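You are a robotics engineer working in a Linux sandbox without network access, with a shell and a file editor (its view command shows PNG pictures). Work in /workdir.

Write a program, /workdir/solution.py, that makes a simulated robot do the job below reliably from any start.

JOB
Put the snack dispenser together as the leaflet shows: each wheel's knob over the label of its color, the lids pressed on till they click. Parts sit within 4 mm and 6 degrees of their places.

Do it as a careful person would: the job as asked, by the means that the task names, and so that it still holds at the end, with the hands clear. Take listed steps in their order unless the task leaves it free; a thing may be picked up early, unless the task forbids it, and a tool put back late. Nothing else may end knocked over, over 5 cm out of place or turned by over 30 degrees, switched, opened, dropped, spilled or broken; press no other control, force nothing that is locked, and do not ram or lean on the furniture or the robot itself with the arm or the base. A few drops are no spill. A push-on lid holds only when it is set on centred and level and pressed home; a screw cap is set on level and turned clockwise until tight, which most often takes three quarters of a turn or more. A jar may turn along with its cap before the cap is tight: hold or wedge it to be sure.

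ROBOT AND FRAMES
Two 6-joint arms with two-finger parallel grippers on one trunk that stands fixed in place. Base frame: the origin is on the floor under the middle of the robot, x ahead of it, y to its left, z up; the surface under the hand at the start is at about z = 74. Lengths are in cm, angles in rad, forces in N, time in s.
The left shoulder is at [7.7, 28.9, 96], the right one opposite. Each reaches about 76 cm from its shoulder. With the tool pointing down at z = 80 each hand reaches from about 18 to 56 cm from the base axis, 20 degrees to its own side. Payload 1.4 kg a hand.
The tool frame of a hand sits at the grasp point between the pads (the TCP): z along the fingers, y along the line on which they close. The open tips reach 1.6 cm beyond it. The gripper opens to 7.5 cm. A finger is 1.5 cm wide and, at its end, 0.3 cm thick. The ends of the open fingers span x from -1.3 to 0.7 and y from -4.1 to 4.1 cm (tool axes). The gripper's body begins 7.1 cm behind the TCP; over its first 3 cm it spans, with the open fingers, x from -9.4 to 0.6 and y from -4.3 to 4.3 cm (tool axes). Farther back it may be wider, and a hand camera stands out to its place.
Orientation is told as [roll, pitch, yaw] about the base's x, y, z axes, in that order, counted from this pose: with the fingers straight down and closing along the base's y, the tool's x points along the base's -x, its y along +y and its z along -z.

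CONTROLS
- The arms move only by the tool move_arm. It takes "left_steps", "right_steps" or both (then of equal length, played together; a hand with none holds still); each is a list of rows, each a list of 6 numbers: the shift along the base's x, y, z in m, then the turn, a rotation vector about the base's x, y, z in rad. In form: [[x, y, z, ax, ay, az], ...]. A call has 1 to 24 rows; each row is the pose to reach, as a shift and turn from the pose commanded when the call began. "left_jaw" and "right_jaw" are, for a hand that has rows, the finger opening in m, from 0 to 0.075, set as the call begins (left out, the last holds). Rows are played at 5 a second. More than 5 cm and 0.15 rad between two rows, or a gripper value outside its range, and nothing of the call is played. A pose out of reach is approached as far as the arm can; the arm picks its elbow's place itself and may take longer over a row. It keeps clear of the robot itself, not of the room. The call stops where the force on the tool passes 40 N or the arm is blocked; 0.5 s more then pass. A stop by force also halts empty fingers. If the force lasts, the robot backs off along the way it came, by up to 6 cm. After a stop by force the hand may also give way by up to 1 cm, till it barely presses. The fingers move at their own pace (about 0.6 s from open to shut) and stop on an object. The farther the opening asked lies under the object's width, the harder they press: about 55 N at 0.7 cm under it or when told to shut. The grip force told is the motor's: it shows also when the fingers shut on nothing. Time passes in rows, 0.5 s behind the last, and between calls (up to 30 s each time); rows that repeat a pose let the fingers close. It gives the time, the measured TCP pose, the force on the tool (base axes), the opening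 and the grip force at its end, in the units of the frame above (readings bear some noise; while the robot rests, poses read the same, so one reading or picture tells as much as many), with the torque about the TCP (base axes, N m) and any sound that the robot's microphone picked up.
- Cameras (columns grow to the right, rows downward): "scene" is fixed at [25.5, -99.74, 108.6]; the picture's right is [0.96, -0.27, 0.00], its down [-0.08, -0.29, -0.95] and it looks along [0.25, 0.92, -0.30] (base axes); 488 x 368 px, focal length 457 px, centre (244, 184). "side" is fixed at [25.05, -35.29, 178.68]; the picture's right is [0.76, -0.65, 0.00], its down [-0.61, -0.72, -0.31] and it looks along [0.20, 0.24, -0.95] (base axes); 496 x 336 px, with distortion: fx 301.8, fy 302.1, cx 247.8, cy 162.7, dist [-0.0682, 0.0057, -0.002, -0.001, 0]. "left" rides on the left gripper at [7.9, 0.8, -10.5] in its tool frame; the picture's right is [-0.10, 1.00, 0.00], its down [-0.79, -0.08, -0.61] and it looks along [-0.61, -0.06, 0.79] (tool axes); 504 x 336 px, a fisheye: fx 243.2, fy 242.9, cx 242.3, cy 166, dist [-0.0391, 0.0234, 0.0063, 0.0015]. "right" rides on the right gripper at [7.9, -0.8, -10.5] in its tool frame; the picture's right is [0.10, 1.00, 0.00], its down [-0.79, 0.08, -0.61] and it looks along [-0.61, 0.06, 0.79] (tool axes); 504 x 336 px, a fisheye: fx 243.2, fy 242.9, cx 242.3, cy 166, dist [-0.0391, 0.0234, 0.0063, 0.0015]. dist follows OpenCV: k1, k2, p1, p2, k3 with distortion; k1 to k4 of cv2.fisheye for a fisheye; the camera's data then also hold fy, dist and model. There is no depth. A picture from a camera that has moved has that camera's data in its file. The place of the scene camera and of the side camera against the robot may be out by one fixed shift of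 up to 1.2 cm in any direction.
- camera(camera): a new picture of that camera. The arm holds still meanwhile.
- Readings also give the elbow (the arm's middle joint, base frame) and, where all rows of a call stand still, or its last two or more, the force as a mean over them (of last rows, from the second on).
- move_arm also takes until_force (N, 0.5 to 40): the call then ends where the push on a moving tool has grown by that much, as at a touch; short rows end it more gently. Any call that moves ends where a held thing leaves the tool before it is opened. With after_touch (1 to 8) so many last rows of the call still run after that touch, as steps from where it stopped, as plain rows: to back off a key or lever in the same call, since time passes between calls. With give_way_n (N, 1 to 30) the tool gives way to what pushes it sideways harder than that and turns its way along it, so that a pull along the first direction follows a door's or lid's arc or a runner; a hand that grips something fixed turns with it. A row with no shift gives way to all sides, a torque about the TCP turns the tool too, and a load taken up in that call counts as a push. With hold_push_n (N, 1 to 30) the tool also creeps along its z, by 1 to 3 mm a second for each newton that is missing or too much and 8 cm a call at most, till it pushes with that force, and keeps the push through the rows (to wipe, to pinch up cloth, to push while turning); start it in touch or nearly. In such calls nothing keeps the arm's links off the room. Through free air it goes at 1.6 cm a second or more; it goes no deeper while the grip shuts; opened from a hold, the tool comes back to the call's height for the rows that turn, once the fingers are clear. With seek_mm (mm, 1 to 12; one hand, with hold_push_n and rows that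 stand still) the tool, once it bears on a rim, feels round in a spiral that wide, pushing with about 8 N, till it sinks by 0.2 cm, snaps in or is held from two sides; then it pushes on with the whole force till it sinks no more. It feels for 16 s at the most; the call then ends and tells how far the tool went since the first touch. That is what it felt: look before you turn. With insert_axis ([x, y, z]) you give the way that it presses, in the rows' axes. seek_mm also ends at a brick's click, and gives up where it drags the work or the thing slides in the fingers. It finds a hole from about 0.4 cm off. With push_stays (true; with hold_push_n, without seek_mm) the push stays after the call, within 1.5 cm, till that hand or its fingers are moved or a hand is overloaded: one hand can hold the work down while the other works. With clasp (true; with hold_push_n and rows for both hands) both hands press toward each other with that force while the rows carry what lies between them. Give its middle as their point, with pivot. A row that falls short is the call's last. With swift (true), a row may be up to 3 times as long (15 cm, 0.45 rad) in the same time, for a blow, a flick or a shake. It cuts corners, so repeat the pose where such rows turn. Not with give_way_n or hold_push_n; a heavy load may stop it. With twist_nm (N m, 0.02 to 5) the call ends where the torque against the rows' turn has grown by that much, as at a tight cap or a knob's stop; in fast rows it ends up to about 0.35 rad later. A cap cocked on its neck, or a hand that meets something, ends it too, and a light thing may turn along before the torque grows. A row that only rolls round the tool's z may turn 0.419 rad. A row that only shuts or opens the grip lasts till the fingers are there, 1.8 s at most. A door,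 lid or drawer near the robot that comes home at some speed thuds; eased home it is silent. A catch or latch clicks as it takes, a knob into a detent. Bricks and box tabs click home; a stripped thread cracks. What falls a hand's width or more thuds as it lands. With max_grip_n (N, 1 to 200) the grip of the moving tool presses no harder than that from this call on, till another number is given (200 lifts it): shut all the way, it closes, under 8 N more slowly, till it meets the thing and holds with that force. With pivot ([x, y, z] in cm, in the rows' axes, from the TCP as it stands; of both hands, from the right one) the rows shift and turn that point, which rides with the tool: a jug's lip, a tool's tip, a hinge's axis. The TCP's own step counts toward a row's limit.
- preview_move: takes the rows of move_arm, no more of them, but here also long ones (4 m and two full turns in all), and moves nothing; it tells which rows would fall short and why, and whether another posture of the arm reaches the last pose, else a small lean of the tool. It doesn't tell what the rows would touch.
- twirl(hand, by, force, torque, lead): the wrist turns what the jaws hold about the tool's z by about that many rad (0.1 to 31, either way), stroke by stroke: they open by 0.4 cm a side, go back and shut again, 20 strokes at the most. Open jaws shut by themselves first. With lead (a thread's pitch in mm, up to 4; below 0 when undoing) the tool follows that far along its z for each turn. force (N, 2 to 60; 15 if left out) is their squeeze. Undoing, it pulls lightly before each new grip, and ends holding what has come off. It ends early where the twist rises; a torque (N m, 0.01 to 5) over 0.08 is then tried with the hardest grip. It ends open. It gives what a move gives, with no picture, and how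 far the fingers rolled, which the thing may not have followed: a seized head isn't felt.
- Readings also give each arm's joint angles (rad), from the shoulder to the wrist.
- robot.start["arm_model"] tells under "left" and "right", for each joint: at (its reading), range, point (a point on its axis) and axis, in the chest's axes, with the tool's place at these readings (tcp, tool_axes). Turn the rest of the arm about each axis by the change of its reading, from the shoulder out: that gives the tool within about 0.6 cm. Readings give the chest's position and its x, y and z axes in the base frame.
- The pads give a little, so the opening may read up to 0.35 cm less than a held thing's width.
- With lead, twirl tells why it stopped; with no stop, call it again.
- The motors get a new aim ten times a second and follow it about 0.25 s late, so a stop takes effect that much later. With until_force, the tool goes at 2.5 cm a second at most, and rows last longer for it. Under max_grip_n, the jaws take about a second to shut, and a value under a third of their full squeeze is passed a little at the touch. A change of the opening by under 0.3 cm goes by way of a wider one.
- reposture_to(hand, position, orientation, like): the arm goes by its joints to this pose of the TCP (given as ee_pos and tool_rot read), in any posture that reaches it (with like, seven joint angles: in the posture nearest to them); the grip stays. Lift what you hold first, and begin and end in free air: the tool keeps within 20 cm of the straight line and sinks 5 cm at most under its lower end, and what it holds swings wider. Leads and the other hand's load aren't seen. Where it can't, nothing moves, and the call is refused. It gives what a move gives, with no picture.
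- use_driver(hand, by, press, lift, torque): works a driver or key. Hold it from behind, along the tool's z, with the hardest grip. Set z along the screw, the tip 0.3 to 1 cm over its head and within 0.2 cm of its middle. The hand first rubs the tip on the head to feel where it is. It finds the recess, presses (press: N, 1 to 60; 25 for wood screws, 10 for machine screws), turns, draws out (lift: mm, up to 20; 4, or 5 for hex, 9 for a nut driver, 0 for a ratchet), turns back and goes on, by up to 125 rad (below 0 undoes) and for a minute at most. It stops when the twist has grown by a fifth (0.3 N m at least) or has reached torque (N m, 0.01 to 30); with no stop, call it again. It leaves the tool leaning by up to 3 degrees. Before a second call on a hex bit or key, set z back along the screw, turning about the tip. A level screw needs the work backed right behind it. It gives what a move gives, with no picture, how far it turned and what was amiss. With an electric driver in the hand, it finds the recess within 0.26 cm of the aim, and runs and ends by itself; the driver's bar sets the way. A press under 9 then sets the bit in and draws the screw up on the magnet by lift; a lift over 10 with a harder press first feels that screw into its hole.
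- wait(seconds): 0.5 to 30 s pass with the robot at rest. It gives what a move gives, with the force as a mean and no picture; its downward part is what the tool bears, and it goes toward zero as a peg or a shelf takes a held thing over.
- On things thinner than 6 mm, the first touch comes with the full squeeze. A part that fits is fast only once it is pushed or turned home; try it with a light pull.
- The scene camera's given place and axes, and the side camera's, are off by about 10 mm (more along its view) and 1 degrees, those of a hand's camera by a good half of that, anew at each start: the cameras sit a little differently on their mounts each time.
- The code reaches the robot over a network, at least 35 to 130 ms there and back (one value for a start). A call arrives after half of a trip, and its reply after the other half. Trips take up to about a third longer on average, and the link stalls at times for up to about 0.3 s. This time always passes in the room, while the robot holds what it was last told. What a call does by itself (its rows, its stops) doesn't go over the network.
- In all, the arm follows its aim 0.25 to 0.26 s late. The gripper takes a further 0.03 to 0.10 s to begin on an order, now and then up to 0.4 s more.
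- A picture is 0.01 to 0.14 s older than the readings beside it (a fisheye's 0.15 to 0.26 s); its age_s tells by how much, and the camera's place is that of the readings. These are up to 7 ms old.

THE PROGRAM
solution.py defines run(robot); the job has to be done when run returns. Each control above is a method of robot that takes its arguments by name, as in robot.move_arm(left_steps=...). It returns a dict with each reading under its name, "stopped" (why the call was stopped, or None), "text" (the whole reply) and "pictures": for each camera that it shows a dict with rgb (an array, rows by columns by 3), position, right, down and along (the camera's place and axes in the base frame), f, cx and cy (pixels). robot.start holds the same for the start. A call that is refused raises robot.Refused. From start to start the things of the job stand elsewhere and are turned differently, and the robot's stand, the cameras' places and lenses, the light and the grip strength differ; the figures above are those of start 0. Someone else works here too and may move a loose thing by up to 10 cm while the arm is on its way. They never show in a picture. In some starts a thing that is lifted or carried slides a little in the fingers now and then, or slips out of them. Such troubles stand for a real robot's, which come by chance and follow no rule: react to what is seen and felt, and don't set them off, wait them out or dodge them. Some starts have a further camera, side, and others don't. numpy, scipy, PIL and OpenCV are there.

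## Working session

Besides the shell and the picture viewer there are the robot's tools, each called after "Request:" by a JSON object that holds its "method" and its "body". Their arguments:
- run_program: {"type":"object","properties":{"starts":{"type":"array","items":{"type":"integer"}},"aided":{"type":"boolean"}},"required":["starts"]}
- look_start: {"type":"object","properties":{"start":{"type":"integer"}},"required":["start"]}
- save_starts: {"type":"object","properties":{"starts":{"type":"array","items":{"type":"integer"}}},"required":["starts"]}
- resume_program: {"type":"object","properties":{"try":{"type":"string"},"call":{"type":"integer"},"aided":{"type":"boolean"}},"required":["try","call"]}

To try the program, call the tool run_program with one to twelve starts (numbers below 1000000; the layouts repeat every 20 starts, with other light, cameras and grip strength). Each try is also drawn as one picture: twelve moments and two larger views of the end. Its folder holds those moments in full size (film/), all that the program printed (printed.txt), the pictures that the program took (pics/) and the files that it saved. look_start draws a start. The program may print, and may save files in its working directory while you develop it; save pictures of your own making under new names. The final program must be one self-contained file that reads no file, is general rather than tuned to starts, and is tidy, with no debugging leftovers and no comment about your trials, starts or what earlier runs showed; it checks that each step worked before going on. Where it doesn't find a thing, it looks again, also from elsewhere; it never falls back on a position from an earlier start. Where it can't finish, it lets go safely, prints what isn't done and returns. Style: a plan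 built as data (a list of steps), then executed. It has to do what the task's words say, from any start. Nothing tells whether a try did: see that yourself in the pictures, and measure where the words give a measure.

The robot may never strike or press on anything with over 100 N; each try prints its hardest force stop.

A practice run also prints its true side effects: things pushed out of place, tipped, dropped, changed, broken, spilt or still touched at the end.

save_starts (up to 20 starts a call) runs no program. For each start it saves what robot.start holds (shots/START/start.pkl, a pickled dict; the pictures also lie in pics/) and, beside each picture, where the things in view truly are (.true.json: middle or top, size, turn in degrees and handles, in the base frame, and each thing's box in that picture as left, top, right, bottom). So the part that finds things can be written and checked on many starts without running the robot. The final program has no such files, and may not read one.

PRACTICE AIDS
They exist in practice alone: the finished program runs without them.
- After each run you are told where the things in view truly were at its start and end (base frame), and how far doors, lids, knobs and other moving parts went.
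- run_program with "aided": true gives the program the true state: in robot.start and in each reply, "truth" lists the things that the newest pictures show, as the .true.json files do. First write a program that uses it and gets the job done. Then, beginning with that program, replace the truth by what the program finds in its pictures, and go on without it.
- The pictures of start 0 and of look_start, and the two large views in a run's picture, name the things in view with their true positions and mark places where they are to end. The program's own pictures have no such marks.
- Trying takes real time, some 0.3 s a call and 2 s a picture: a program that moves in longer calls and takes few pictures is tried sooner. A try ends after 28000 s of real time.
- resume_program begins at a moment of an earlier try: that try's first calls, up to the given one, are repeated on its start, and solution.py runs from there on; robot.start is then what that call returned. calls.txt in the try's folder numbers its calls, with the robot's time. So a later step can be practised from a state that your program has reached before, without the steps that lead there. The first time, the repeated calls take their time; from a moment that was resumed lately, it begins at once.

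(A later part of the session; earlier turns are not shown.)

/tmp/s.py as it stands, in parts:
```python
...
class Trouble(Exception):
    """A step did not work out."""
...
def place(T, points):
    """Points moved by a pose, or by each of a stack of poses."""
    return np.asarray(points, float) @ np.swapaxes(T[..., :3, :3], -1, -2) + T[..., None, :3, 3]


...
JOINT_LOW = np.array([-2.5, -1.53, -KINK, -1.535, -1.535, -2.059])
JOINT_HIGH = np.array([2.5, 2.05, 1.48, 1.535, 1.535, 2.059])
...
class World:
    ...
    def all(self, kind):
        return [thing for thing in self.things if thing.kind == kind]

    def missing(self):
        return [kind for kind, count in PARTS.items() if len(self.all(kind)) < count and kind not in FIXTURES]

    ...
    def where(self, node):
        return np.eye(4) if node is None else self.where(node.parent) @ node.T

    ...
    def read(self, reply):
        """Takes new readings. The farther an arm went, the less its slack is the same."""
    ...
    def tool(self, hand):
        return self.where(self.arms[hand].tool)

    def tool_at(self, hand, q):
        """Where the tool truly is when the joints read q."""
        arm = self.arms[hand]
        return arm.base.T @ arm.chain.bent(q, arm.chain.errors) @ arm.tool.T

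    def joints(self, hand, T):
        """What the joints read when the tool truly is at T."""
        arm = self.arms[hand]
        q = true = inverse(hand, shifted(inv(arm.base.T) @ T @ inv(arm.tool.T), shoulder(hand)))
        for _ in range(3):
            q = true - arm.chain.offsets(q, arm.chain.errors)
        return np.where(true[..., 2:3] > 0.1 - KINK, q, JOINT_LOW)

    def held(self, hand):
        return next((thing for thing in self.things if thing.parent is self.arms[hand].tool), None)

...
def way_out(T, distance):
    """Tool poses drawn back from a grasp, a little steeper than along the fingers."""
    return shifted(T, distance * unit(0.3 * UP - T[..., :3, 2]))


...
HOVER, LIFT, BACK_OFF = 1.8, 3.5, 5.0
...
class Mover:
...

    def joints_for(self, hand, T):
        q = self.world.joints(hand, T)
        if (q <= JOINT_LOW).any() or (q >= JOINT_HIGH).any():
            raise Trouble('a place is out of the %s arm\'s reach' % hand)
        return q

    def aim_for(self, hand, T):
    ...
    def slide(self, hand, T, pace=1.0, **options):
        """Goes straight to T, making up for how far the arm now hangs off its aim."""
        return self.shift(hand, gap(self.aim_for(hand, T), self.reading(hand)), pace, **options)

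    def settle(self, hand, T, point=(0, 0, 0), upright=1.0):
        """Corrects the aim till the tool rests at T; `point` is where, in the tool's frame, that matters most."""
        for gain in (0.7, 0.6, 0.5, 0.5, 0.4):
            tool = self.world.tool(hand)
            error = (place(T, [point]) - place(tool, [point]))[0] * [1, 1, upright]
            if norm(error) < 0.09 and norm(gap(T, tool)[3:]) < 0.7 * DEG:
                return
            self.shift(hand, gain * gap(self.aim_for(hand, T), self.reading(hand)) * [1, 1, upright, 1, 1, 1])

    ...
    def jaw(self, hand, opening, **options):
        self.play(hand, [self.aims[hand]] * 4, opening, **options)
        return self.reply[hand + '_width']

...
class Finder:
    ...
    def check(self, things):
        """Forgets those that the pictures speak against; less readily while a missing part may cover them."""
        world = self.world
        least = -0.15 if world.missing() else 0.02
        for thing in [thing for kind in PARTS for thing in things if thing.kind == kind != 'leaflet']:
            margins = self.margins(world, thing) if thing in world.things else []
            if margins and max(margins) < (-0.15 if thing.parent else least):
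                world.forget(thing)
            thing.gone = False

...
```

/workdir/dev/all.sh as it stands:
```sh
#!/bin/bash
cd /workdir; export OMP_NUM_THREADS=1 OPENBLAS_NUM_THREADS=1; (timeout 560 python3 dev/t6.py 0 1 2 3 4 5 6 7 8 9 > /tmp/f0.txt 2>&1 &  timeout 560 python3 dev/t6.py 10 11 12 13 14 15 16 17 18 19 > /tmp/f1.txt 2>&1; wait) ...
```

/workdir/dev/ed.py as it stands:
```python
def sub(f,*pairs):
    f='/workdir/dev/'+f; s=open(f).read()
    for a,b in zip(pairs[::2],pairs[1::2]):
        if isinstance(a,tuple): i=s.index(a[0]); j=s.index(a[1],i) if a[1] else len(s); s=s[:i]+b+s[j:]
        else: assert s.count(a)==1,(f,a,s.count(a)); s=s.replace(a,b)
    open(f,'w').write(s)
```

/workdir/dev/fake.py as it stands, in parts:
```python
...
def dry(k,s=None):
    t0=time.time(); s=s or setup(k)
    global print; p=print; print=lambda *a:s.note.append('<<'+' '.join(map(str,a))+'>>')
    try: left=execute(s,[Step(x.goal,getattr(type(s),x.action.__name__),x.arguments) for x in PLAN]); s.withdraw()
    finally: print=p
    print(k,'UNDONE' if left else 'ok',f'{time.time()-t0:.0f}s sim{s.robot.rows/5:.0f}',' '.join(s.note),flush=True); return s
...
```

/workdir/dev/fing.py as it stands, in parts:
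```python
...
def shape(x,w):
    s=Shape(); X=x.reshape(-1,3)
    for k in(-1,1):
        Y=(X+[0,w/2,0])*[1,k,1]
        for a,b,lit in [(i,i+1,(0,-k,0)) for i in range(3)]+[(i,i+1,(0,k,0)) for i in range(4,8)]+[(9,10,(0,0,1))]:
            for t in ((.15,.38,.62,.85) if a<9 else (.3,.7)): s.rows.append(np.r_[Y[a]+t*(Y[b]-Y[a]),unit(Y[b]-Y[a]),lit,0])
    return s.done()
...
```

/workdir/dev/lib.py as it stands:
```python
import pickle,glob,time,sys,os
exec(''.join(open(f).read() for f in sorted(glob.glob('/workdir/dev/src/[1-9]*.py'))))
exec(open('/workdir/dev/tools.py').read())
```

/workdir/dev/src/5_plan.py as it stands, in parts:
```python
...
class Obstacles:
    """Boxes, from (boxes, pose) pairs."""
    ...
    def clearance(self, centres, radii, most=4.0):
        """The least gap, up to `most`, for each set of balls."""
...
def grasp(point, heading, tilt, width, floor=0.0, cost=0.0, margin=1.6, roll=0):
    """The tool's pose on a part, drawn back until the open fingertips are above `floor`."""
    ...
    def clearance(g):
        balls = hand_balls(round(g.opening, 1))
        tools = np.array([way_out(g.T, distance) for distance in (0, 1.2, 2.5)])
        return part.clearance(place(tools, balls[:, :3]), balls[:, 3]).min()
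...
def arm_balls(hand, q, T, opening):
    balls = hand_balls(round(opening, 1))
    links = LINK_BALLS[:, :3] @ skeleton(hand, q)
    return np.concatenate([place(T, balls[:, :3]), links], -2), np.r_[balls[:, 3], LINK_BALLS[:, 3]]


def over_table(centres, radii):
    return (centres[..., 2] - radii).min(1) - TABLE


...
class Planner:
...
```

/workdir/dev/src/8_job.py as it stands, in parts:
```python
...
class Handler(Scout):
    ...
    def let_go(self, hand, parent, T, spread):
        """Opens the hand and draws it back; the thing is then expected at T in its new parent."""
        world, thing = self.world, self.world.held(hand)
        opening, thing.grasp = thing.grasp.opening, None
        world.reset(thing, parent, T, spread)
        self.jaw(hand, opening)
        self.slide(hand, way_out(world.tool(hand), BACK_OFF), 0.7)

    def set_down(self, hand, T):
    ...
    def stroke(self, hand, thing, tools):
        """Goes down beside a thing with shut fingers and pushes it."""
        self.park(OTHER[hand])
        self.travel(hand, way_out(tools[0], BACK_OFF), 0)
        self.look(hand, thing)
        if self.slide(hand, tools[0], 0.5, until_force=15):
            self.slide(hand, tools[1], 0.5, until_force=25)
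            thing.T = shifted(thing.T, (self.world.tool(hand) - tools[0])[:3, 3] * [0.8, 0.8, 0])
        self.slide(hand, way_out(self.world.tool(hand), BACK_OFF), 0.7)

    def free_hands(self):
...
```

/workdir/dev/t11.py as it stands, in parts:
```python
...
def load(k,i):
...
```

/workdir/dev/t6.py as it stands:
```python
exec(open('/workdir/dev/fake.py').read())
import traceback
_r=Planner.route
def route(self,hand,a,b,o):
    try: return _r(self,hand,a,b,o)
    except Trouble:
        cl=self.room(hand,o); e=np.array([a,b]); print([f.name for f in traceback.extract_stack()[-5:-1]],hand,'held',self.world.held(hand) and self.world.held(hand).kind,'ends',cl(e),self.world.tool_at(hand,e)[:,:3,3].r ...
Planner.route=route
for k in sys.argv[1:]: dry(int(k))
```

```bash
cd /workdir/dev; sed -n 310,376p src/8_job.py; grep -n "def costs" -A42 src/5_plan.py
```

```text
        """The other things that will still be on the table when this one is fitted."""
        later = self.loose(*FIXTURES, *ORDER[ORDER.index(thing.kind):])
        return [(other.shape.boxes, self.world.where(other)) for other in later if other is not thing]

    def seat_costs(self, hand, thing, side, F, grasps=None):
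        mates = self.built_before(thing.kind, F)
        mates += [(part.shape.boxes, F @ part.T) for part in self.fitted(thing.kind)]
        grasps = grasps or GRASPS[thing.kind]
        return self.planner.seat_costs(hand, thing.kind, side, F, grasps, self.left_lying(thing), mates)

    def onward(self, thing, F, sides=None):
        """Each hand's grasp costs for seating a thing."""
        return {hand: np.min([self.seat_costs(hand, thing, side, F)[0] for side in sides or self.sides(thing.kind)], 0)
                for hand in SIDE}

    def direct(self, thing, onward, others=None, T=None):
        """The best single grasp from the table to the seat."""
        costs = {hand: onward[hand] + self.planner.pick_costs(hand, thing, T, np.isfinite(onward[hand]), others)
                 for hand in SIDE}
        hand = min(SIDE, key=lambda h: costs[h].min())
        return Move(costs[hand].min(), thing, hand, GRASPS[thing.kind][costs[hand].argmin()], None)

    def righting_cost(self, thing, T):
        """How hard it is to get a grasp by which a thing that lies at T can be stood up."""
        if T[2, 2] > 0.9:
            return 0
        upright = np.array([g.T[2, 2] < -0.1 for g in GRASPS[thing.kind]])
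        return 10 + min(20, *[self.planner.pick_costs(hand, thing, T, upright).min() for hand in SIDE])

    def aside(self, thing, F, sides=None, avoid=()):
        """The best way to set a thing down where it can later be taken to its seat, with the foot at F."""
        planner, best = self.planner, Move(np.inf, thing, None, None, None)
        picks = {hand: planner.pick_costs(hand, thing) for hand in SIDE}
        if not np.isfinite(list(picks.values())).any():
            return best
        onward, here = self.onward(thing, F, sides), self.world.where(thing)
        later = self.built_before(thing.kind, F) + self.left_lying(thing)
        for k, T in enumerate(planner.spots(thing, [(SITE_ROOM, F), *avoid], 900)):
            if k > 200 and best.cost < 12:
                break
            cost = self.direct(thing, onward, later, T).cost
            if cost > 20 and best.cost > 20:
                cost = min(cost, 20 + norm((T - F)[:3, 3]) / 5 + self.righting_cost(thing, T))
            cost += norm(gap(T, here)[:3]) / 40
            for hand in SIDE:
                puts = cost + picks[hand] + planner.pick_costs(hand, thing, T, cost + picks[hand] < best.cost)
                if puts.min() < best.cost:
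                    best = Move(puts.min(), thing, hand, GRASPS[thing.kind][puts.argmin()], T)
        return best

    def make_room(self, things):
        """Moves away one of the fewest parts that keep the hands from one of these things."""
        for count, thing in product((1, 2, 3), things):
            near = [other for other in self.loose(*ORDER[1:]) if 0 < norm((thing.T - other.T)[:3, 3]) < 25]
            for blockers in combinations(near, count):
                if np.isfinite([self.planner.pick_costs(hand, thing, without=blockers) for hand in SIDE]).any():
                    room = [([[both(16), both(16), (0, 30)]], on_table(pose(), *thing.T[:2, 3], 0))]
                    move = min([self.aside(other, self.foot.T, avoid=room) for other in blockers], key=COST)
                    if np.isfinite(move.cost):
                        return self.carry_out(move)
        self.shove(things)

    def pushes(self, thing):
        """The straight pushes that take a thing clear of others, with the tool's poses at both ends."""
        planner, T = self.planner, self.world.where(thing)
        skin, others = place(T, thing.shape.skin), planner.bodies(thing)
        under = np.r_[place(T, [thing.shape.middle])[0, :2], max(skin[:, 2].min(), TABLE)]
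225:    def costs(self, hand, grasps, T, rise, others, mates=(), only=True):
226-        """For each grasp, the cost of holding a part at T and `rise` above it, and of coming or going empty.
227-
228-        The hand may pass close to the part's mates, and keeps farther from the others.
229-        """
230-        cost = np.full(len(grasps), np.inf)
231-        index = np.flatnonzero(np.broadcast_to(only, len(grasps)))
232-        if not len(index):
233-            return cost
234-        tools = T @ np.array([grasps[k].T for k in index])
235-        stages = np.stack([tools, shifted(tools, rise / 2 * UP), shifted(tools, rise * UP)]
236-                          + [way_out(tools, share * BACK_OFF) for share in (0.25, 0.6, 1)], 1)
237-        q = self.world.joints(hand, stages)
238-        effort = strain(q).max(1)
239-        openings = np.where(np.isfinite(effort), [grasps[k].opening for k in index], 0)
240-        for opening in np.unique(openings[openings > 0]):
241-            k = openings == opening
242-            centres, radii = arm_balls(hand, q[k], stages[k], opening)
243-            centres, radii = centres.reshape(k.sum(), -1, 3), np.tile(radii, 6)
244-            wide = Obstacles(list(others) + [(STAND, pose())]).clearance(centres, radii, 2.5)
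245-            tight = np.minimum(Obstacles(mates).clearance(centres, radii, 1.0), over_table(centres, radii))
246-            nearness = 0.3 / wide.clip(0.25) + 0.3 / wide.clip(0.25) ** 2 + 0.1 / tight.clip(0.12)
247-            cost[index[k]] = np.where((wide > 0.25) & (tight > 0.12), effort[k] + nearness, np.inf)
248-        return cost
249-
250-    def pick_costs(self, hand, thing, T=None, only=True, others=None, without=()):
251-        """The cost of each grasp for lifting a thing, where it is or at T, among the things that are there or others.
252-
253-        Only as a last resort does the hand pass close to what is built, for a thing that has fallen there.
254-        """
255-        grasps, here = GRASPS[thing.kind], self.world.where(thing)
256-        costs = self.costs(hand, grasps, here if T is None else T, LIFT,
257-                           self.bodies(thing, *without) if others is None else others, only=only)
258-        if T is None and others is None:
259-            built = [part for part in self.world.things if part.side is not None or part.kind == 'foot']
260-            mates = [(part.shape.boxes, self.world.where(part)) for part in built]
261-            close = self.costs(hand, grasps, here, LIFT, self.bodies(thing, *without, *built), mates, only)
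262-            costs = np.minimum(costs, close + 6)
263-        return costs + [g.cost / 2 + self.failures[hand, id(g)] for g in grasps]
264-
265-    def entry_costs(self, hand, kind, side, T, grips):
266-        """For each of a part's ways into its seat at T, and each grip, the arm's strain."""
267-        return strain(self.world.joints(hand, T @ ways_in(kind, side)[:, ::3, None] @ grips)).max(1)
```

```bash
cd /workdir/dev; cp -r src /tmp/src_bak7; python3 - <<'E'
from ed import sub
sub('src/6_move.py',
'''    def joints_for(self, hand, T):
        q = self.world.joints(hand, T)
        if (q <= JOINT_LOW).any() or (q >= JOINT_HIGH).any():
            raise Trouble('a place is out of the %s arm\\'s reach' % hand)
        return q
''',
'''    def reaches(self, hand, T):
        q = self.world.joints(hand, T)
        return ((q > JOINT_LOW) & (q < JOINT_HIGH)).all()

    def joints_for(self, hand, T):
        if not self.reaches(hand, T):
            raise Trouble('a place is out of the %s arm\\'s reach' % hand)
        return self.world.joints(hand, T)
''',
'''    def settle(self, hand, T, point''',
'''    def back_off(self, hand):
        """Draws the hand back, less far where the arm's reach ends."""
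        ends = [way_out(self.world.tool(hand), share * BACK_OFF) for share in (1, 0.8, 0.6)]
        self.slide(hand, next((T for T in ends if self.reaches(hand, T)), ends[-1]), 0.7)

    def settle(self, hand, T, point''')
sub('src/8_job.py',
'''        self.jaw(hand, opening)
        self.slide(hand, way_out(world.tool(hand), BACK_OFF), 0.7)
''','''        self.jaw(hand, opening)
        self.back_off(hand)
''',
'''        self.slide(hand, way_out(self.world.tool(hand), BACK_OFF), 0.7)
''','''        self.back_off(hand)
''')
sub('src/7_find.py',
'''        least = -0.15 if world.missing() else 0.02
        for thing in''','''        covering = bool(world.missing())
        for thing in''',
'''            if margins and max(margins) < (-0.15 if thing.parent else least):
''','''            if margins and max(margins) < (-0.15 if thing.parent or covering and not thing.gone else 0.02):
''')
E
cat src/[1-9]*.py > /tmp/s.py; python3 lint.py /tmp/s.py; diff /tmp/final_v1.py /tmp/s.py; grep -n "def joints" -A14 src/4_world.py; grep -n "def inverse" -A32 src/1_geom.py
```

```text
2386 lines; long: []
1154,1162c1154,1167
<     def pick_costs(self, hand, thing, T=None, only=True, others=None):
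<         """The cost of each grasp for lifting a thing, where it is or at T."""
<         grasps = GRASPS[thing.kind]
<         built = [part for part in self.world.things if part.side is not None or part.kind == 'foot']
<         others = self.bodies(thing, *built * (T is None)) if others is None else others
<         mates = [(part.shape.boxes, self.world.where(part)) for part in built] if T is None else []
<         T = self.world.where(thing) if T is None else T
<         return (self.costs(hand, grasps, T, LIFT, others, mates, only)
<                 + [g.cost / 2 + self.failures[hand, id(g)] for g in grasps])
---
>     def pick_costs(self, hand, thing, T=None, only=True, others=None, without=()):
>         """The cost of each grasp for lifting a thing, where it is or at T, among the things that are there or others.
> 
>         Only as a last resort does the hand pass close to what is built, for a thing that has fallen there.
>         """
>         grasps, here = GRASPS[thing.kind], self.world.where(thing)
>         costs = self.costs(hand, grasps, here if T is None else T, LIFT,
>                            self.bodies(thing, *without) if others is None else others, only=only)
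>         if T is None and others is None:
>             built = [part for part in self.world.things if part.side is not None or part.kind == 'foot']
>             mates = [(part.shape.boxes, self.world.where(part)) for part in built]
>             close = self.costs(hand, grasps, here, LIFT, self.bodies(thing, *without, *built), mates, only)
>             costs = np.minimum(costs, close + 6)
>         return costs + [g.cost / 2 + self.failures[hand, id(g)] for g in grasps]
1381c1386
<     def joints_for(self, hand, T):
---
>     def reaches(self, hand, T):
1383c1388,1391
<         if (q <= JOINT_LOW).any() or (q >= JOINT_HIGH).any():
---
>         return ((q > JOINT_LOW) & (q < JOINT_HIGH)).all()
> 
>     def joints_for(self, hand, T):
>         if not self.reaches(hand, T):
1385c1393
<         return q
---
>         return self.world.joints(hand, T)
1416a1425,1429
>     def back_off(self, hand):
>         """Draws the hand back, less far where the arm's reach ends."""
>         ends = [way_out(self.world.tool(hand), share * BACK_OFF) for share in (1, 0.8, 0.6)]
>         self.slide(hand, next((T for T in ends if self.reaches(hand, T)), ends[-1]), 0.7)
> 
1620c1633
<         least = -0.15 if world.missing() else 0.02
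---
>         covering = bool(world.missing())
1623c1636
<             if margins and max(margins) < (-0.15 if thing.parent else least):
---
>             if margins and max(margins) < (-0.15 if thing.parent or covering and not thing.gone else 0.02):
1903c1916
<         self.slide(hand, way_out(world.tool(hand), BACK_OFF), 0.7)
---
>         self.back_off(hand)
1929c1942
<         self.slide(hand, way_out(self.world.tool(hand), BACK_OFF), 0.7)
---
>         self.back_off(hand)
2036d2048
<         planner = self.planner
2040,2041c2052
<                 others = planner.bodies(thing, self.foot, *blockers, *self.fitted())
<                 if np.isfinite([planner.pick_costs(hand, thing, others=others) for hand in SIDE]).any():
---
>                 if np.isfinite([self.planner.pick_costs(hand, thing, without=blockers) for hand in SIDE]).any():
188:    def joints(self, hand, T):
189-        """What the joints read when the tool truly is at T."""
190-        arm = self.arms[hand]
191-        q = true = inverse(hand, shifted(inv(arm.base.T) @ T @ inv(arm.tool.T), shoulder(hand)))
192-        for _ in range(3):
193-            q = true - arm.chain.offsets(q, arm.chain.errors)
194-        return np.where(true[..., 2:3] > 0.1 - KINK, q, JOINT_LOW)
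195-
196-    def held(self, hand):
197-        return next((thing for thing in self.things if thing.parent is self.arms[hand].tool), None)
198-
199-    def hands(self):
200-        return [(hand_solid(round(self.widths[hand], 1)), self.tool(hand)) for hand in SIDE]
201-
202-    def hiders(self, but=None):
150:def inverse(hand, T):
151-    """Joint angles for a pose or a stack of poses; the elbow is straight where out of reach."""
152-    R = T[..., :3, :3] @ FLANGE.T
153-    w = T[..., :3, 3] - R @ HAND - shoulder(hand)
154-    yaw = np.arctan2(w[..., 1], w[..., 0])
155-    c, s = np.cos(yaw)[..., None], np.sin(yaw)[..., None]
156-    out, across = c * R[..., 0, :] + s * R[..., 1, :], c * R[..., 1, :] - s * R[..., 0, :]
157-    pitch = np.arctan2(-R[..., 2, 0], out[..., 0])
158-    r = np.hypot(w[..., 0], w[..., 1]) - 2 - WRIST * np.cos(pitch)
159-    h = w[..., 2] + WRIST * np.sin(pitch)
160-    bend = np.arccos(np.clip((r * r + h * h - UPPER ** 2 - FORE ** 2) / (2 * UPPER * FORE), -1, 1))
161-    lean = np.arctan2(r, h) - np.arctan2(FORE * np.sin(bend), UPPER + FORE * np.cos(bend))
162-    return np.stack([yaw, lean, bend - KINK, pitch - lean - bend + KINK,
163-                     np.arcsin(np.clip(across[..., 0], -1, 1)),
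164-                     np.arctan2(-across[..., 2], across[..., 1])], -1)
165-
166-
167-def tool_pose(point, heading, tilt, roll=0.0):
168-    """Fingers down, leant by `tilt` so that they point toward `heading`."""
169-    return pose(rz(heading) @ ry(-tilt) @ DOWN @ rz(roll), point)
170-
171-
172-def read_pose(reply, hand):
173-    R = Rotation.from_euler('xyz', reply[hand + '_tool_rot']).as_matrix()
174-    return pose(R @ DOWN, reply[hand + '_ee_pos'])
```

```bash
cd /workdir/dev; ./all.sh
```

```text
0 ok 26s sim653 e28 briR20>T fooR15>(46,-12,-135) fooR15>(43,-1,175) legR30 legR20 briR20 chuL40 chuL40>T chuL30 oraL15>T oraL39 greL12>T greL44 canL40 canL69p lidR30 lidR40
1 ok 30s sim603 e27 briR20>T fooR15>(43,-14,-126) fooR0>(42,-2,-176) legR30 legR20 briR20 chuL40 chuL30 oraL39 greL52p>T greR25 canL50 canR45p>T <<['carry_out', 'set_down', 'set_down', 'travel'] right held canister ends [-0.79  3.5 ] [[64.0, -13.0, 88.0], [41.0, 11.0, 88.0]] [[0.3, 0.9, -0.5, 0.4, -0.3, 0.4], [1.0, 0.7, -0.3, 0.
2 ok 21s sim600 e23 briL20>T fooR15>(43,-2,170) legR30 legR20 briL30 chuL40 chuL50>T chuL30 oraL15>T oraL45 greL19>T greL37 canL50 canL30 lidR30 lidR40
3 ok 15s sim547 e19 fooR30>(51,1,-108) fooL30>(44,1,-78) legR30 legR20 briL30 chuL40 chuL10 oraL15>T oraL37 greL39 canL50 canL40 lidR40 lidR40
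4 ok 25s sim562 e20 briL20>T fooL30>(40,5,180) legL30 legR20 briL20 chuL30 chuL10 oraL44 greL12>T greL44 canL20 canL30 lidR40 lidR30(nowatch)
5 ok 17s sim524 e27 legR40 legR20 briL30 chuL40 chuL20 oraL29>T oraL44 greL15>T greR37 canL50 canL50 lidR40 lidR40
6 ok 24s sim578 e33 briL20>T fooR30>(48,-4,155) legR40 legR20 briL30 chuL50 chuL30 canL30>T oraL47p>T oraL38 greL25 canL60 canL60>T canL40 lidR40 lidR40
7 ok 22s sim574 e24 briR30>T fooR15>(44,-2,-177) legR40 legR20 briR20 chuL40 chuR30 oraL15>T oraL37 greL12>T greL44 canL45p canL40 lidR40 lidR30
8 ok 22s sim600 e28 briR20>T fooL45>(44,-2,175) legR30 legR20 briR20 chuL50 chuL20 oraL49>T oraL32 greL0>T greL37 canL50 canL40 lidR40 lidR30
9 ok 24s sim621 e28 briR20>T fooR30>(48,9,-111) fooL15>(40,1,-81) legR30 legR30 briR20 chuL30 chuL20 oraL15>T oraL37 greL0>T greL44 canL60 canL45p>T canL30 lidR30 lidR40
10 ok 16s sim582 e21 briL20>T fooR15>(41,1,-174) legR30 legR20 briL20 chuL30 chuL20 oraL27>T oraL39 greL37 canL40 canL30 lidR30 lidR40
11 ok 24s sim629 e27 briL20>T fooR15>(42,0,-41) chuR40>T legR30 legR30 briL20 chuR30 chuL40>T chuL20 oraL15>T oraL25 greL39 canL40 canL45p>T canL20 lidR40 lidR40
12 ok 18s sim537 e25 greR37>T legR30 legR20 briR30 chuR40 chuL30 canL20>T oraL45p>T oraL37 greL44 canL60 canL50 lidR40 lidR40
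13 ok 21s sim608 e24 canL20>T fooL15>(51,4,-45) fooR30>(43,-0,-85) legR30 legR20 briL30 chuL40 chuL20 oraL0>T oraL37 greL15>T greR37 canL50 canL50 lidR40 lidR30
14 ok 20s sim577 e18 fooR15>(45,-6,-44) fooR30>(42,1,-24) legR30 legR20 briL20 chuR50 chuL30 oraL15>T oraL12 greL12>T greR37 canL40 canL40>T canL20 lidR40 lidR40
15 ok 26s sim599 e23 briL20>T fooL0>(36,-3,123) fooR15>(39,-0,143) legR20 legR20 briL20 chuL30 chuL10 oraL39 greL44 canL45p>T canL40 canL55p>T canL20 lidR30(nowatch) lidR40
16 ok 20s sim536 e25 chuL20>T fooL15>(51,4,-37) fooR30>(43,-1,-77) legR30 legR20 briR20 chuL40 chuL30 oraL23 greL44 canL50 canL60 lidR40 lidR40
17 ok 16s sim500 e23 legR30 legR20 briR10 chuL50 chuL70 oraR39 greR30>T greL44 canL60 canL55p lidR40 lidR40
18 ok 21s sim585 e31 briR20>T fooR30>(50,3,-111) fooL0>(43,3,-81) legR40 legR20 briR30 chuL30 chuL20 oraL44 greL27>T greL37 canL40 canL40 lidR40 lidR40
19 ok 20s sim582 e24 briR20>T fooL0>(40,-0,-29) legR30 legR20 briR20 chuL30 chuL20 oraL15>T oraR45 greL12 canL40 canL20 lidR30 lidR40
```

```bash
cd /workdir/dev; grep "^1 ok" /tmp/f0.txt; cat t6.py | head -120
```

```text
1 ok 30s sim603 e27 briR20>T fooR15>(43,-14,-126) fooR0>(42,-2,-176) legR30 legR20 briR20 chuL40 chuL30 oraL39 greL52p>T greR25 canL50 canR45p>T <<['carry_out', 'set_down', 'set_down', 'travel'] right held canister ends [-0.79  3.5 ] [[64.0, -13.0, 88.0], [41.0, 11.0, 88.0]] [[0.3, 0.9, -0.5, 0.4, -0.3, 0.4], [1.0, 0.7, -0.3, 0.5, -0.6, 0.7]]>> <<Trouble: no free way for the right arm>>>T canR30 lidR30 lidR40
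exec(open('/workdir/dev/fake.py').read())
import traceback
_r=Planner.route
def route(self,hand,a,b,o):
    try: return _r(self,hand,a,b,o)
    except Trouble:
        cl=self.room(hand,o); e=np.array([a,b]); print([f.name for f in traceback.extract_stack()[-5:-1]],hand,'held',self.world.held(hand) and self.world.held(hand).kind,'ends',cl(e),self.world.tool_at(hand,e)[:,:3,3].round(0).tolist(),e.round(1).tolist()); raise
Planner.route=route
for k in sys.argv[1:]: dry(int(k))
```

```bash
cd /workdir/dev; sed -n 268,424p src/5_plan.py; cat fake.py
```

```text
    def seat_costs(self, hand, kind, side, F, grasps, others, mates):
        """For each grasp, the least cost of seating a part with the foot at F, and the turn that gives it."""
        seat, T, grips = SEATS[kind], F @ seat_pose(kind, side), np.array([g.T for g in grasps])
        table = []
        for turn in seat.turns:
            entry = self.entry_costs(hand, kind, side, T, turn @ grips).min(0)
            table.append(entry / 4 + self.costs(hand, grasps, T @ turn, seat.depth + HOVER, others, mates, entry < 4))
        return np.min(table, 0) + [g.cost / 2 for g in grasps], np.argmin(table, 0)

    def spots(self, thing, avoid, count):
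        """Free places on the table for a thing, upright or as it lies now."""
        up = self.world.where(thing)[2, :3]
        rests = RESTS[thing.kind]
        rests = [rests[0], max(rests, key=lambda rest: abs(rest[2, :3] @ up))]
        draws = self.rng.uniform([24, -50, -np.pi], [56, 50, np.pi], (20 * count, 3))
        poses = np.array([on_table(rests[k % 3 // 2], *draw) for k, draw in enumerate(draws)])
        skins = place(poses, thing.shape.skin)
        free = (self.world.inland(skins).min(1) > 2.5) & (skins[..., 0] < 62).all(1)
        free[free] = Obstacles(self.bodies(thing) + list(avoid)).clearance(skins[free], 0) > 1.8
        return poses[free][:count]

    def vantage(self, hand, point, across):
        """A tool pose, with room round it, from which the hand's camera sees the point, best across a given line."""
        world = self.world
        mount = world.arms[hand].camera.T[:3, 3]
        toward = np.arctan2(*(point - shoulder(hand))[1::-1])
        tools, costs = [], []
        for distance, slope, swing, aside in product((26, 32, 38, 45), (15, 30, 45, 60), range(-90, 91, 15),
                                                     (-25, 0, 25)):
            heading = toward + swing * DEG
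            T = tool_pose((0, 0, 0), heading + aside * DEG, (72 - slope) * DEG)
            tools.append(shifted(T, point - distance * rz(heading) @ ry(slope * DEG)[:, 0] - T[:3, :3] @ mount))
            costs.append(distance / 8 + abs(slope - 35) / 30 + abs(aside) / 60 + self.rng.uniform(0, 0.5)
                         + 5 * (rz(heading)[:, 0] @ unit(across * [1, 1, 0])) ** 2)
        tools = np.array(tools)
        q = world.joints(hand, tools)
        costs = np.where(np.isfinite(strain(q)), costs + strain(q), np.inf)
        usable = np.flatnonzero(np.isfinite(costs) & (self.risk(hand, tools) == 0))
        usable = usable[self.room(hand, 3.0, 7.0)(q[usable]) > 6] if len(usable) else usable
        if not len(usable):
            return None
        ring = point + np.array(list(product(both(3.5), both(3.5), both(2))))
        other = [(hand_solid(7.5), world.tool(OTHER[hand]))]
        eyes = place(tools[usable], [mount])
        hiding = np.array([hidden(ring, eye[0], other).mean() for eye in eyes])
        sights = point + unit(eyes - point) * np.arange(6, 20, 1.5)[:, None]
        hiding += 1 - Obstacles(self.bodies()).clearance(sights, 0, 3).clip(0) / 3
        return tools[usable[np.argmin(costs[usable] + 4 * hiding)]]

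    def roomy(self, hand, T):
        """The tool pose, or one a little back from it, if the hand has room there."""
        tools = np.array([shifted(T, step) for step in ([0, 0, 0], [-3, 0, 5], [-5, 0, 9])])
        q = self.world.joints(hand, tools)
        gaps = Obstacles(self.bodies()).clearance(*arm_balls(hand, q, tools, 3.0), 5)
        return next(iter(tools[np.isfinite(strain(q)) & (gaps > 4)]), None)

    def room(self, hand, opening, most=4.0):
        """A function that gives the arm's clearance, with what it holds, for rows of joint angles."""
        world, other = self.world, OTHER[hand]
        held = world.held(hand)
        centres, radii = arm_balls(other, world.joints(other, world.tool(other)), world.tool(other), 7.5)
        cubes = [np.c_[c - r, c + r] for c, r in zip(centres, radii) if r > 2]
        cubes.append(world.tool(other)[:3, 3, None] + both(4))
        obstacles = Obstacles(self.bodies(held) + [(STAND + cubes, pose())])
        load = place(held.T, held.shape.skin) if held else np.zeros((0, 3))

        def clearance(q):
            tools = world.tool_at(hand, q)
            centres, radii = arm_balls(hand, q, tools, opening)
            centres, radii = np.concatenate([centres, place(tools, load)], 1), np.r_[radii, np.zeros(len(load))]
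            return np.minimum(obstacles.clearance(centres, radii, most), over_table(centres, radii))
        return clearance

    def gap_at(self, hand, T):
        """The arm's clearance with the tool at T; below zero if it cannot go there."""
        q = self.world.joints(hand, T)
        return self.room(hand, self.world.widths[hand])(q[None])[0] if np.isfinite(strain(q)) else -1.0

    def risk(self, hand, tools):
        """Grows as a load goes high, over things or near the table's edge, or a hand low while parts are missing."""
        world, held = self.world, self.world.held(hand)
        risk = np.maximum(TABLE + 18 - tools[:, 2, 3], 0) * bool(world.missing())
        if held:
            middle = place(tools @ held.T, [held.shape.middle])[:, 0]
            below = np.vstack([place(world.where(t), t.shape.body) for t in world.things if t is not held])
            apart = norm(middle[:, None, :2] - below[::3, :2]).min(1) - np.ptp(held.shape.body, axis=0).max() / 2
            risk += (middle[:, 2] - TABLE) / 10 + (12 - world.inland(middle)).clip(0) / 2 + (4 - apart).clip(0, 6) / 3
        return risk

    def route(self, hand, start, goal, opening):
        """Joint angles from start to goal, one set a row, spaced closer where there is little room."""
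        clearance = self.room(hand, opening)
        ends = np.array([start, goal])
        spots, tight = forward(hand, ends)[:, :3, 3], clearance(ends)
        for wanted in (2.5, 1.6, 1.0):
            def free(a, b):
                q = np.linspace(a, b, 2 + int(norm((b - a) * JOINT_REACH) / 1.5))
                away = norm(forward(hand, q)[:, None, :3, 3] - spots)
                needed = (np.minimum(tight - 0.2, 0.7 * tight) + wanted / 20 * away).min(1)
                return (clearance(q) > np.minimum(needed, wanted)).all()
            corners = [start, goal] if free(start, goal) else self.grow(hand, ends, free)
            if corners:
                short = corners[:1]
                while short[-1] is not corners[-1]:
                    later = corners[1 + [corner is short[-1] for corner in corners].index(True):]
                    short.append(next((c for c in later[:0:-1] if free(short[-1], c)), later[0]))
                return self.paced(hand, self.eased(hand, short, free), clearance)
        raise Trouble('no free way for the %s arm' % hand)

    def grow(self, hand, ends, free):
        """Grows paths from both ends, mostly upward, till two of them can be joined."""
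        trees = [[[end]] for end in ends]
        for k in range(500):
            mine, other = trees[k % 2], trees[1 - k % 2]
            path = mine[self.rng.integers(len(mine))]
            step = self.rng.uniform([-1, -0.7, 0], [0.4, 0.7, 1.3]) * self.rng.uniform(2, 14)
            q = path[-1] + (ends[1 - k % 2] - path[-1]) * self.rng.choice([0, 0, 0.2, 0.5])
            q = inverse(hand, shifted(forward(hand, q), step))
            q = np.clip(q, JOINT_LOW + [0.1, 0.1, 0.33, 0.1, 0.1, 0.1], JOINT_HIGH - 0.1)
            if len(path) < 5 and free(path[-1], q):
                mine.append(path + [q])
                for meeting in sorted(other, key=lambda p: norm((p[-1] - q) * JOINT_REACH))[:2]:
                    if free(q, meeting[-1]):
                        return (mine[-1] + meeting[::-1])[::-1 if k % 2 else 1]
        return None

    def eased(self, hand, corners, free):
        """Bends a free path toward less risk."""
        def cost(*path):
            q = np.vstack([np.linspace(a, b, 8) for a, b in zip(path, path[1:])])
            risk = self.risk(hand, self.world.tool_at(hand, q))
            return norm(np.diff(q, axis=0) * JOINT_REACH) @ (1 + (risk[1:] + risk[:-1]) / 2)

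        if not (self.world.held(hand) or self.world.missing()):
            return corners
        path = corners[:1] + [q for a, b in zip(corners, corners[1:]) for q in np.linspace(a, b, 4)[1:]]
        for k in self.rng.integers(1, len(path) - 1, 40 * len(path)):
            before, here, after = path[k - 1:k + 2]
            q = here + ((before + after) / 2 - here) * self.rng.choice([0, 0.3, 0.7])
            q = inverse(hand, shifted(forward(hand, q), self.rng.normal(0, 2, 3)))
            if (np.isfinite(strain(q)) and cost(before, q, after) < cost(before, here, after) - 0.3
                    and free(before, q) and free(q, after)):
                path[k] = q
        return path

    def paced(self, hand, corners, clearance):
        rows = []
        for a, b in zip(corners, corners[1:]):
            q = np.linspace(a, b, 40)
            tools = forward(hand, q)
            steps = np.array([gap(T, before) for T, before in zip(tools[1:], tools)])
            pace = np.clip(clearance(q[1:]), 1, 2.6 if self.world.held(hand) else 4) / 4
            time = np.r_[0, np.cumsum(np.maximum(norm(steps[:, :3]) / 4, norm(steps[:, 3:]) / 0.13) / pace + 1e-6)]
            marks = np.linspace(0, time[-1], 2 + int(time[-1]))[1:]
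            rows += [a + (b - a) * share for share in np.interp(marks, time, np.linspace(0, 1, 40))] + [b]
        return np.array(rows)
exec(open('/workdir/dev/lib.py').read())
import json
def truth_of(s):
    out={}
    for f in glob.glob(f'/workdir/shots/{s}/pics/*.true.json'):
        d=json.load(open(f)); d=d if isinstance(d,list) else d['things']
        for t in d: out[(t['name'],tuple(t['centre']))]=t
    return list(out.values())
class Fake:
    class Refused(Exception): pass
    def __init__(s,k):
        s.start=pickle.load(open(f'/workdir/shots/{k}/start.pkl','rb')); s.r=dict(s.start); s.T={h:read_pose(s.r,h) for h in SIDE}; s.rows=0; s.b=None; s.w=0
    def move_arm(s,**a):
        r=dict(s.r,stopped=None,text='heard: snap')
        for h in SIDE:
            if h+'_steps' in a:
                st=np.array(a[h+'_steps']); s.rows+=len(st)+3
                d=np.diff(np.vstack([np.zeros(6),st]),axis=0); assert norm(d[:,:3]).max()<.05
                Rs=Rotation.from_rotvec(np.vstack([np.zeros(3),st[:,3:]])); assert (Rs[1:]*Rs[:-1].inv()).magnitude().max()<.15
                s.T[h]=T=twist(s.T[h],st[-1]*[100,100,100,1,1,1]); r[h+'_ee_pos']=T[:3,3]; r[h+'_tool_rot']=Rotation.from_matrix(T[:3,:3]@DOWN).as_euler('xyz')
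                if h+'_jaw' in a: r[h+'_width']=a[h+'_jaw']*100 or s.w
        s.r=r; return r
class Dry(Builder):
    def look(s,hand,*a,**k): return list(s.world.things)
    def survey(s):
        for h in SIDE: s.park(h)
        if not s.handled:
            for hand in SIDE:
                n=0
                for stand in OVERVIEW:
                    T=s.planner.roomy(hand,mirrored(hand,*stand))
                    if T is not None: s.travel(hand,T,3.0); n+=1
                s.park(hand)
                if n<len(OVERVIEW): s.note.append(f'(over{n})')
    def inspect(s): pass
    def grip(s,h,t,g):
        s.robot.w=g.width; s.note.append(f"{t.kind[:3]}{h[0].upper()}{np.degrees(np.arccos(-(s.world.where(t)@g.T)[2,2])):.0f}{'p' if g.width<1 else 'x' if g.cost>3 else ''}"); super().grip(h,t,g)
    def set_down(s,h,T): s.note[-1]+='>T'+'L'*int(T[2,2]<.9); super().set_down(h,T)
    def rest(s,h,T):
        t=s.world.held(h); super().rest(h,T)
        if t.kind=='foot': s.note[-1]+=f'>({t.T[0,3]:.0f},{t.T[1,3]:.0f},{yaw_of(t.T)/DEG:.0f})'
    def watch(s,*a,**k):
        ok=super().watch(*a,**k)
        if not ok: s.note[-1]+='(nowatch)'
        return ok
def setup(k):
    R=Fake(k); s=Dry(R); W=s.world; s.note=[]
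    for n,T in true_world(truth_of(k)): W.put(n,T,variances((.1,.1,.01),(.1,.1,.7)))
    P=np.vstack([place(t.T,t.shape.skin) for t in W.things]); x0=min(33,P[:,0].min()-1.5); ym=(P[:,1].min()+P[:,1].max())/2
    W.table=np.array([[-1,0,x0],[1,0,-x0-70],[0,1,-ym-61],[0,-1,ym-61.]])
    W.put('leaflet',pose(rz(-np.pi/2),(max(P[:,0].max()+8,76),ym,TABLE)),variances(1,1))
    o=1 if k%2 else -1; s.labels={'orange':o,'green':-o}; s.note.append(f'e{x0:.0f}')
    return s
def dry(k,s=None):
    t0=time.time(); s=s or setup(k)
    global print; p=print; print=lambda *a:s.note.append('<<'+' '.join(map(str,a))+'>>')
    try: left=execute(s,[Step(x.goal,getattr(type(s),x.action.__name__),x.arguments) for x in PLAN]); s.withdraw()
    finally: print=p
    print(k,'UNDONE' if left else 'ok',f'{time.time()-t0:.0f}s sim{s.robot.rows/5:.0f}',' '.join(s.note),flush=True); return s
if sys.argv[0].endswith('fake.py'):
    for k in sys.argv[1:]: dry(int(k))
```

```bash
cd /workdir; cat > /tmp/t_a.py <<'E'
exec(open('/workdir/dev/fake.py').read())
_r=Planner.route
def route(self,hand,a,b,o):
    try: return _r(self,hand,a,b,o)
    except Trouble:
        W=self.world; held=W.held(hand); q=a[None]; tools=W.tool_at(hand,q)
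        c,r=arm_balls(hand,q,tools,o); load=place(tools,place(held.T,held.shape.skin))
        for t in W.things:
            if t is held: continue
            ob=Obstacles([(t.shape.boxes,W.where(t))])
            print(t.kind,t.side,W.where(t)[:3,3].round(1),ob.clearance(c,r,9).round(2),ob.clearance(load,0,9).round(2),file=sys.stderr)
        print('held',W.where(held)[:3,3],'table',over_table(c,r),over_table(load,np.zeros(load.shape[1])),'opening',o,held.grasp.opening,file=sys.stderr)
        raise
Planner.route=route
dry(1)
E
OMP_NUM_THREADS=1 python3 /tmp/t_a.py
```

```text
Traceback (most recent call last):
  File "/tmp/t_a.py", line 4, in route
    try: return _r(self,hand,a,b,o)
                ~~^^^^^^^^^^^^^^^^^
  File "<string>", line 1280, in route
Trouble: no free way for the right arm

During handling of the above exception, another exception occurred:

Traceback (most recent call last):
  File "/tmp/t_a.py", line 15, in <module>
    dry(1)
    ~~~^^^
  File "<string>", line 57, in dry
  File "<string>", line 2367, in execute
  File "<string>", line 2236, in fit_all
  File "<string>", line 2249, in fit
  File "<string>", line 2093, in carry_out
  File "<string>", line 38, in set_down
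  File "<string>", line 1920, in set_down
  File "<string>", line 1404, in travel
  File "/tmp/t_a.py", line 11, in route
    print(t.kind,t.side,W.where(t)[:3,3].round(1),ob.clearance(c,r,9).round(2),ob.clearance(load,0,9).round(2),file=sys.stderr)
    ~~~~~^^^^^^^^^^^^^^^^^^^^^^^^^^^^^^^^^^^^^^^^^^^^^^^^^^^^^^^^^^^^^^^^^^^^^^^^^^^^^^^^^^^^^^^^^^^^^^^^^^^^^^^^^^^^^^^^^^^^^^
TypeError: dry.<locals>.<lambda>() got an unexpected keyword argument 'file'
```

```bash
cd /workdir; sed -i 's/^_r=Planner.route/_r=Planner.route; P_=print/; s/ print(/ P_(/' /tmp/t_a.py; OMP_NUM_THREADS=1 python3 /tmp/t_a.py 2>&1 | tail -20
```

```text
foot None [42.4 -2.  74. ] [9.] [6.73]
bridge 0 [42.4 -2.  84.1] [5.59] [7.26]
leg -1 [53.2 -1.3 75.6] [7.78] [8.41]
chute -1 [47.1 -1.7 83.3] [4.6] [9.]
orange 1 [37.6 -1.5 88.5] [9.] [9.]
leg 1 [31.6 -2.8 75.6] [9.] [9.]
chute 1 [37.7 -2.4 83.3] [9.] [9.]
green -1 [47.  -0.9 88.5] [4.69] [9.]
canister -1 [47.1 -1.7 90.8] [4.64] [9.]
lid None [ 33.  -40.9  74. ] [9.] [9.]
lid None [ 52.9 -35.9  74. ] [9.] [9.]
block None [ 42.3 -37.9  74. ] [9.] [9.]
leaflet None [76.1 -8.9 74. ] [5.29] [-0.79]
held [64.6 -9.2 77.5] table [12.34] [3.5] opening 0.3 2.3
1 ok 35s sim603 e27 briR20>T fooR15>(43,-14,-126) fooR0>(42,-2,-176) legR30 legR20 briR20 chuL40 chuL30 oraL39 greL52p>T greR25 canL50 canR45p>T <<Trouble: no free way for the right arm>>>T canR30 lidR30 lidR40
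```

```bash
cd /workdir/dev; cat src/[1-9]*.py > ../solution.py; cp ../solution.py /tmp/final_v2.py; python3 lint.py ../solution.py; grep -n "open(\|pickle\|truth\|print(\|import " ../solution.py; head -30 ../solution.py
```

```text
2386 lines; long: []
6:from collections import Counter, namedtuple
7:from copy import deepcopy
8:from functools import cached_property, lru_cache, partial
9:from itertools import chain, combinations, product
10:from operator import attrgetter
12:import cv2
13:import numpy as np
14:from scipy.linalg import block_diag
15:from scipy.spatial import ConvexHull
16:from scipy.spatial.transform import Rotation
1960:                print('Trouble:', trouble)
2371:            print('Trouble:', trouble)
2382:        print('Not done:', '; '.join(step.goal for step in undone))
2383:        print('Parts not seen in their places:', ', '.join(builder.unfitted()) or 'none')
2385:        print('The dispenser is assembled.')
"""Assembles the snack dispenser.

The hand cameras fit edge models of the parts. A Kalman filter keeps the parts'
poses together with each arm's errors. Lengths are in cm, angles in rad.
"""
from collections import Counter, namedtuple
from copy import deepcopy
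from functools import cached_property, lru_cache, partial
from itertools import chain, combinations, product
from operator import attrgetter

import cv2
import numpy as np
from scipy.linalg import block_diag
from scipy.spatial import ConvexHull
from scipy.spatial.transform import Rotation

TABLE = 74.0
SIDE = {'left': 1.0, 'right': -1.0}
OTHER = {'left': 'right', 'right': 'left'}
DEG = np.pi / 180
UP = np.array([0.0, 0.0, 1.0])


class Trouble(Exception):
    """A step did not work out."""
    tries = 1


class NotFound(Trouble):
```

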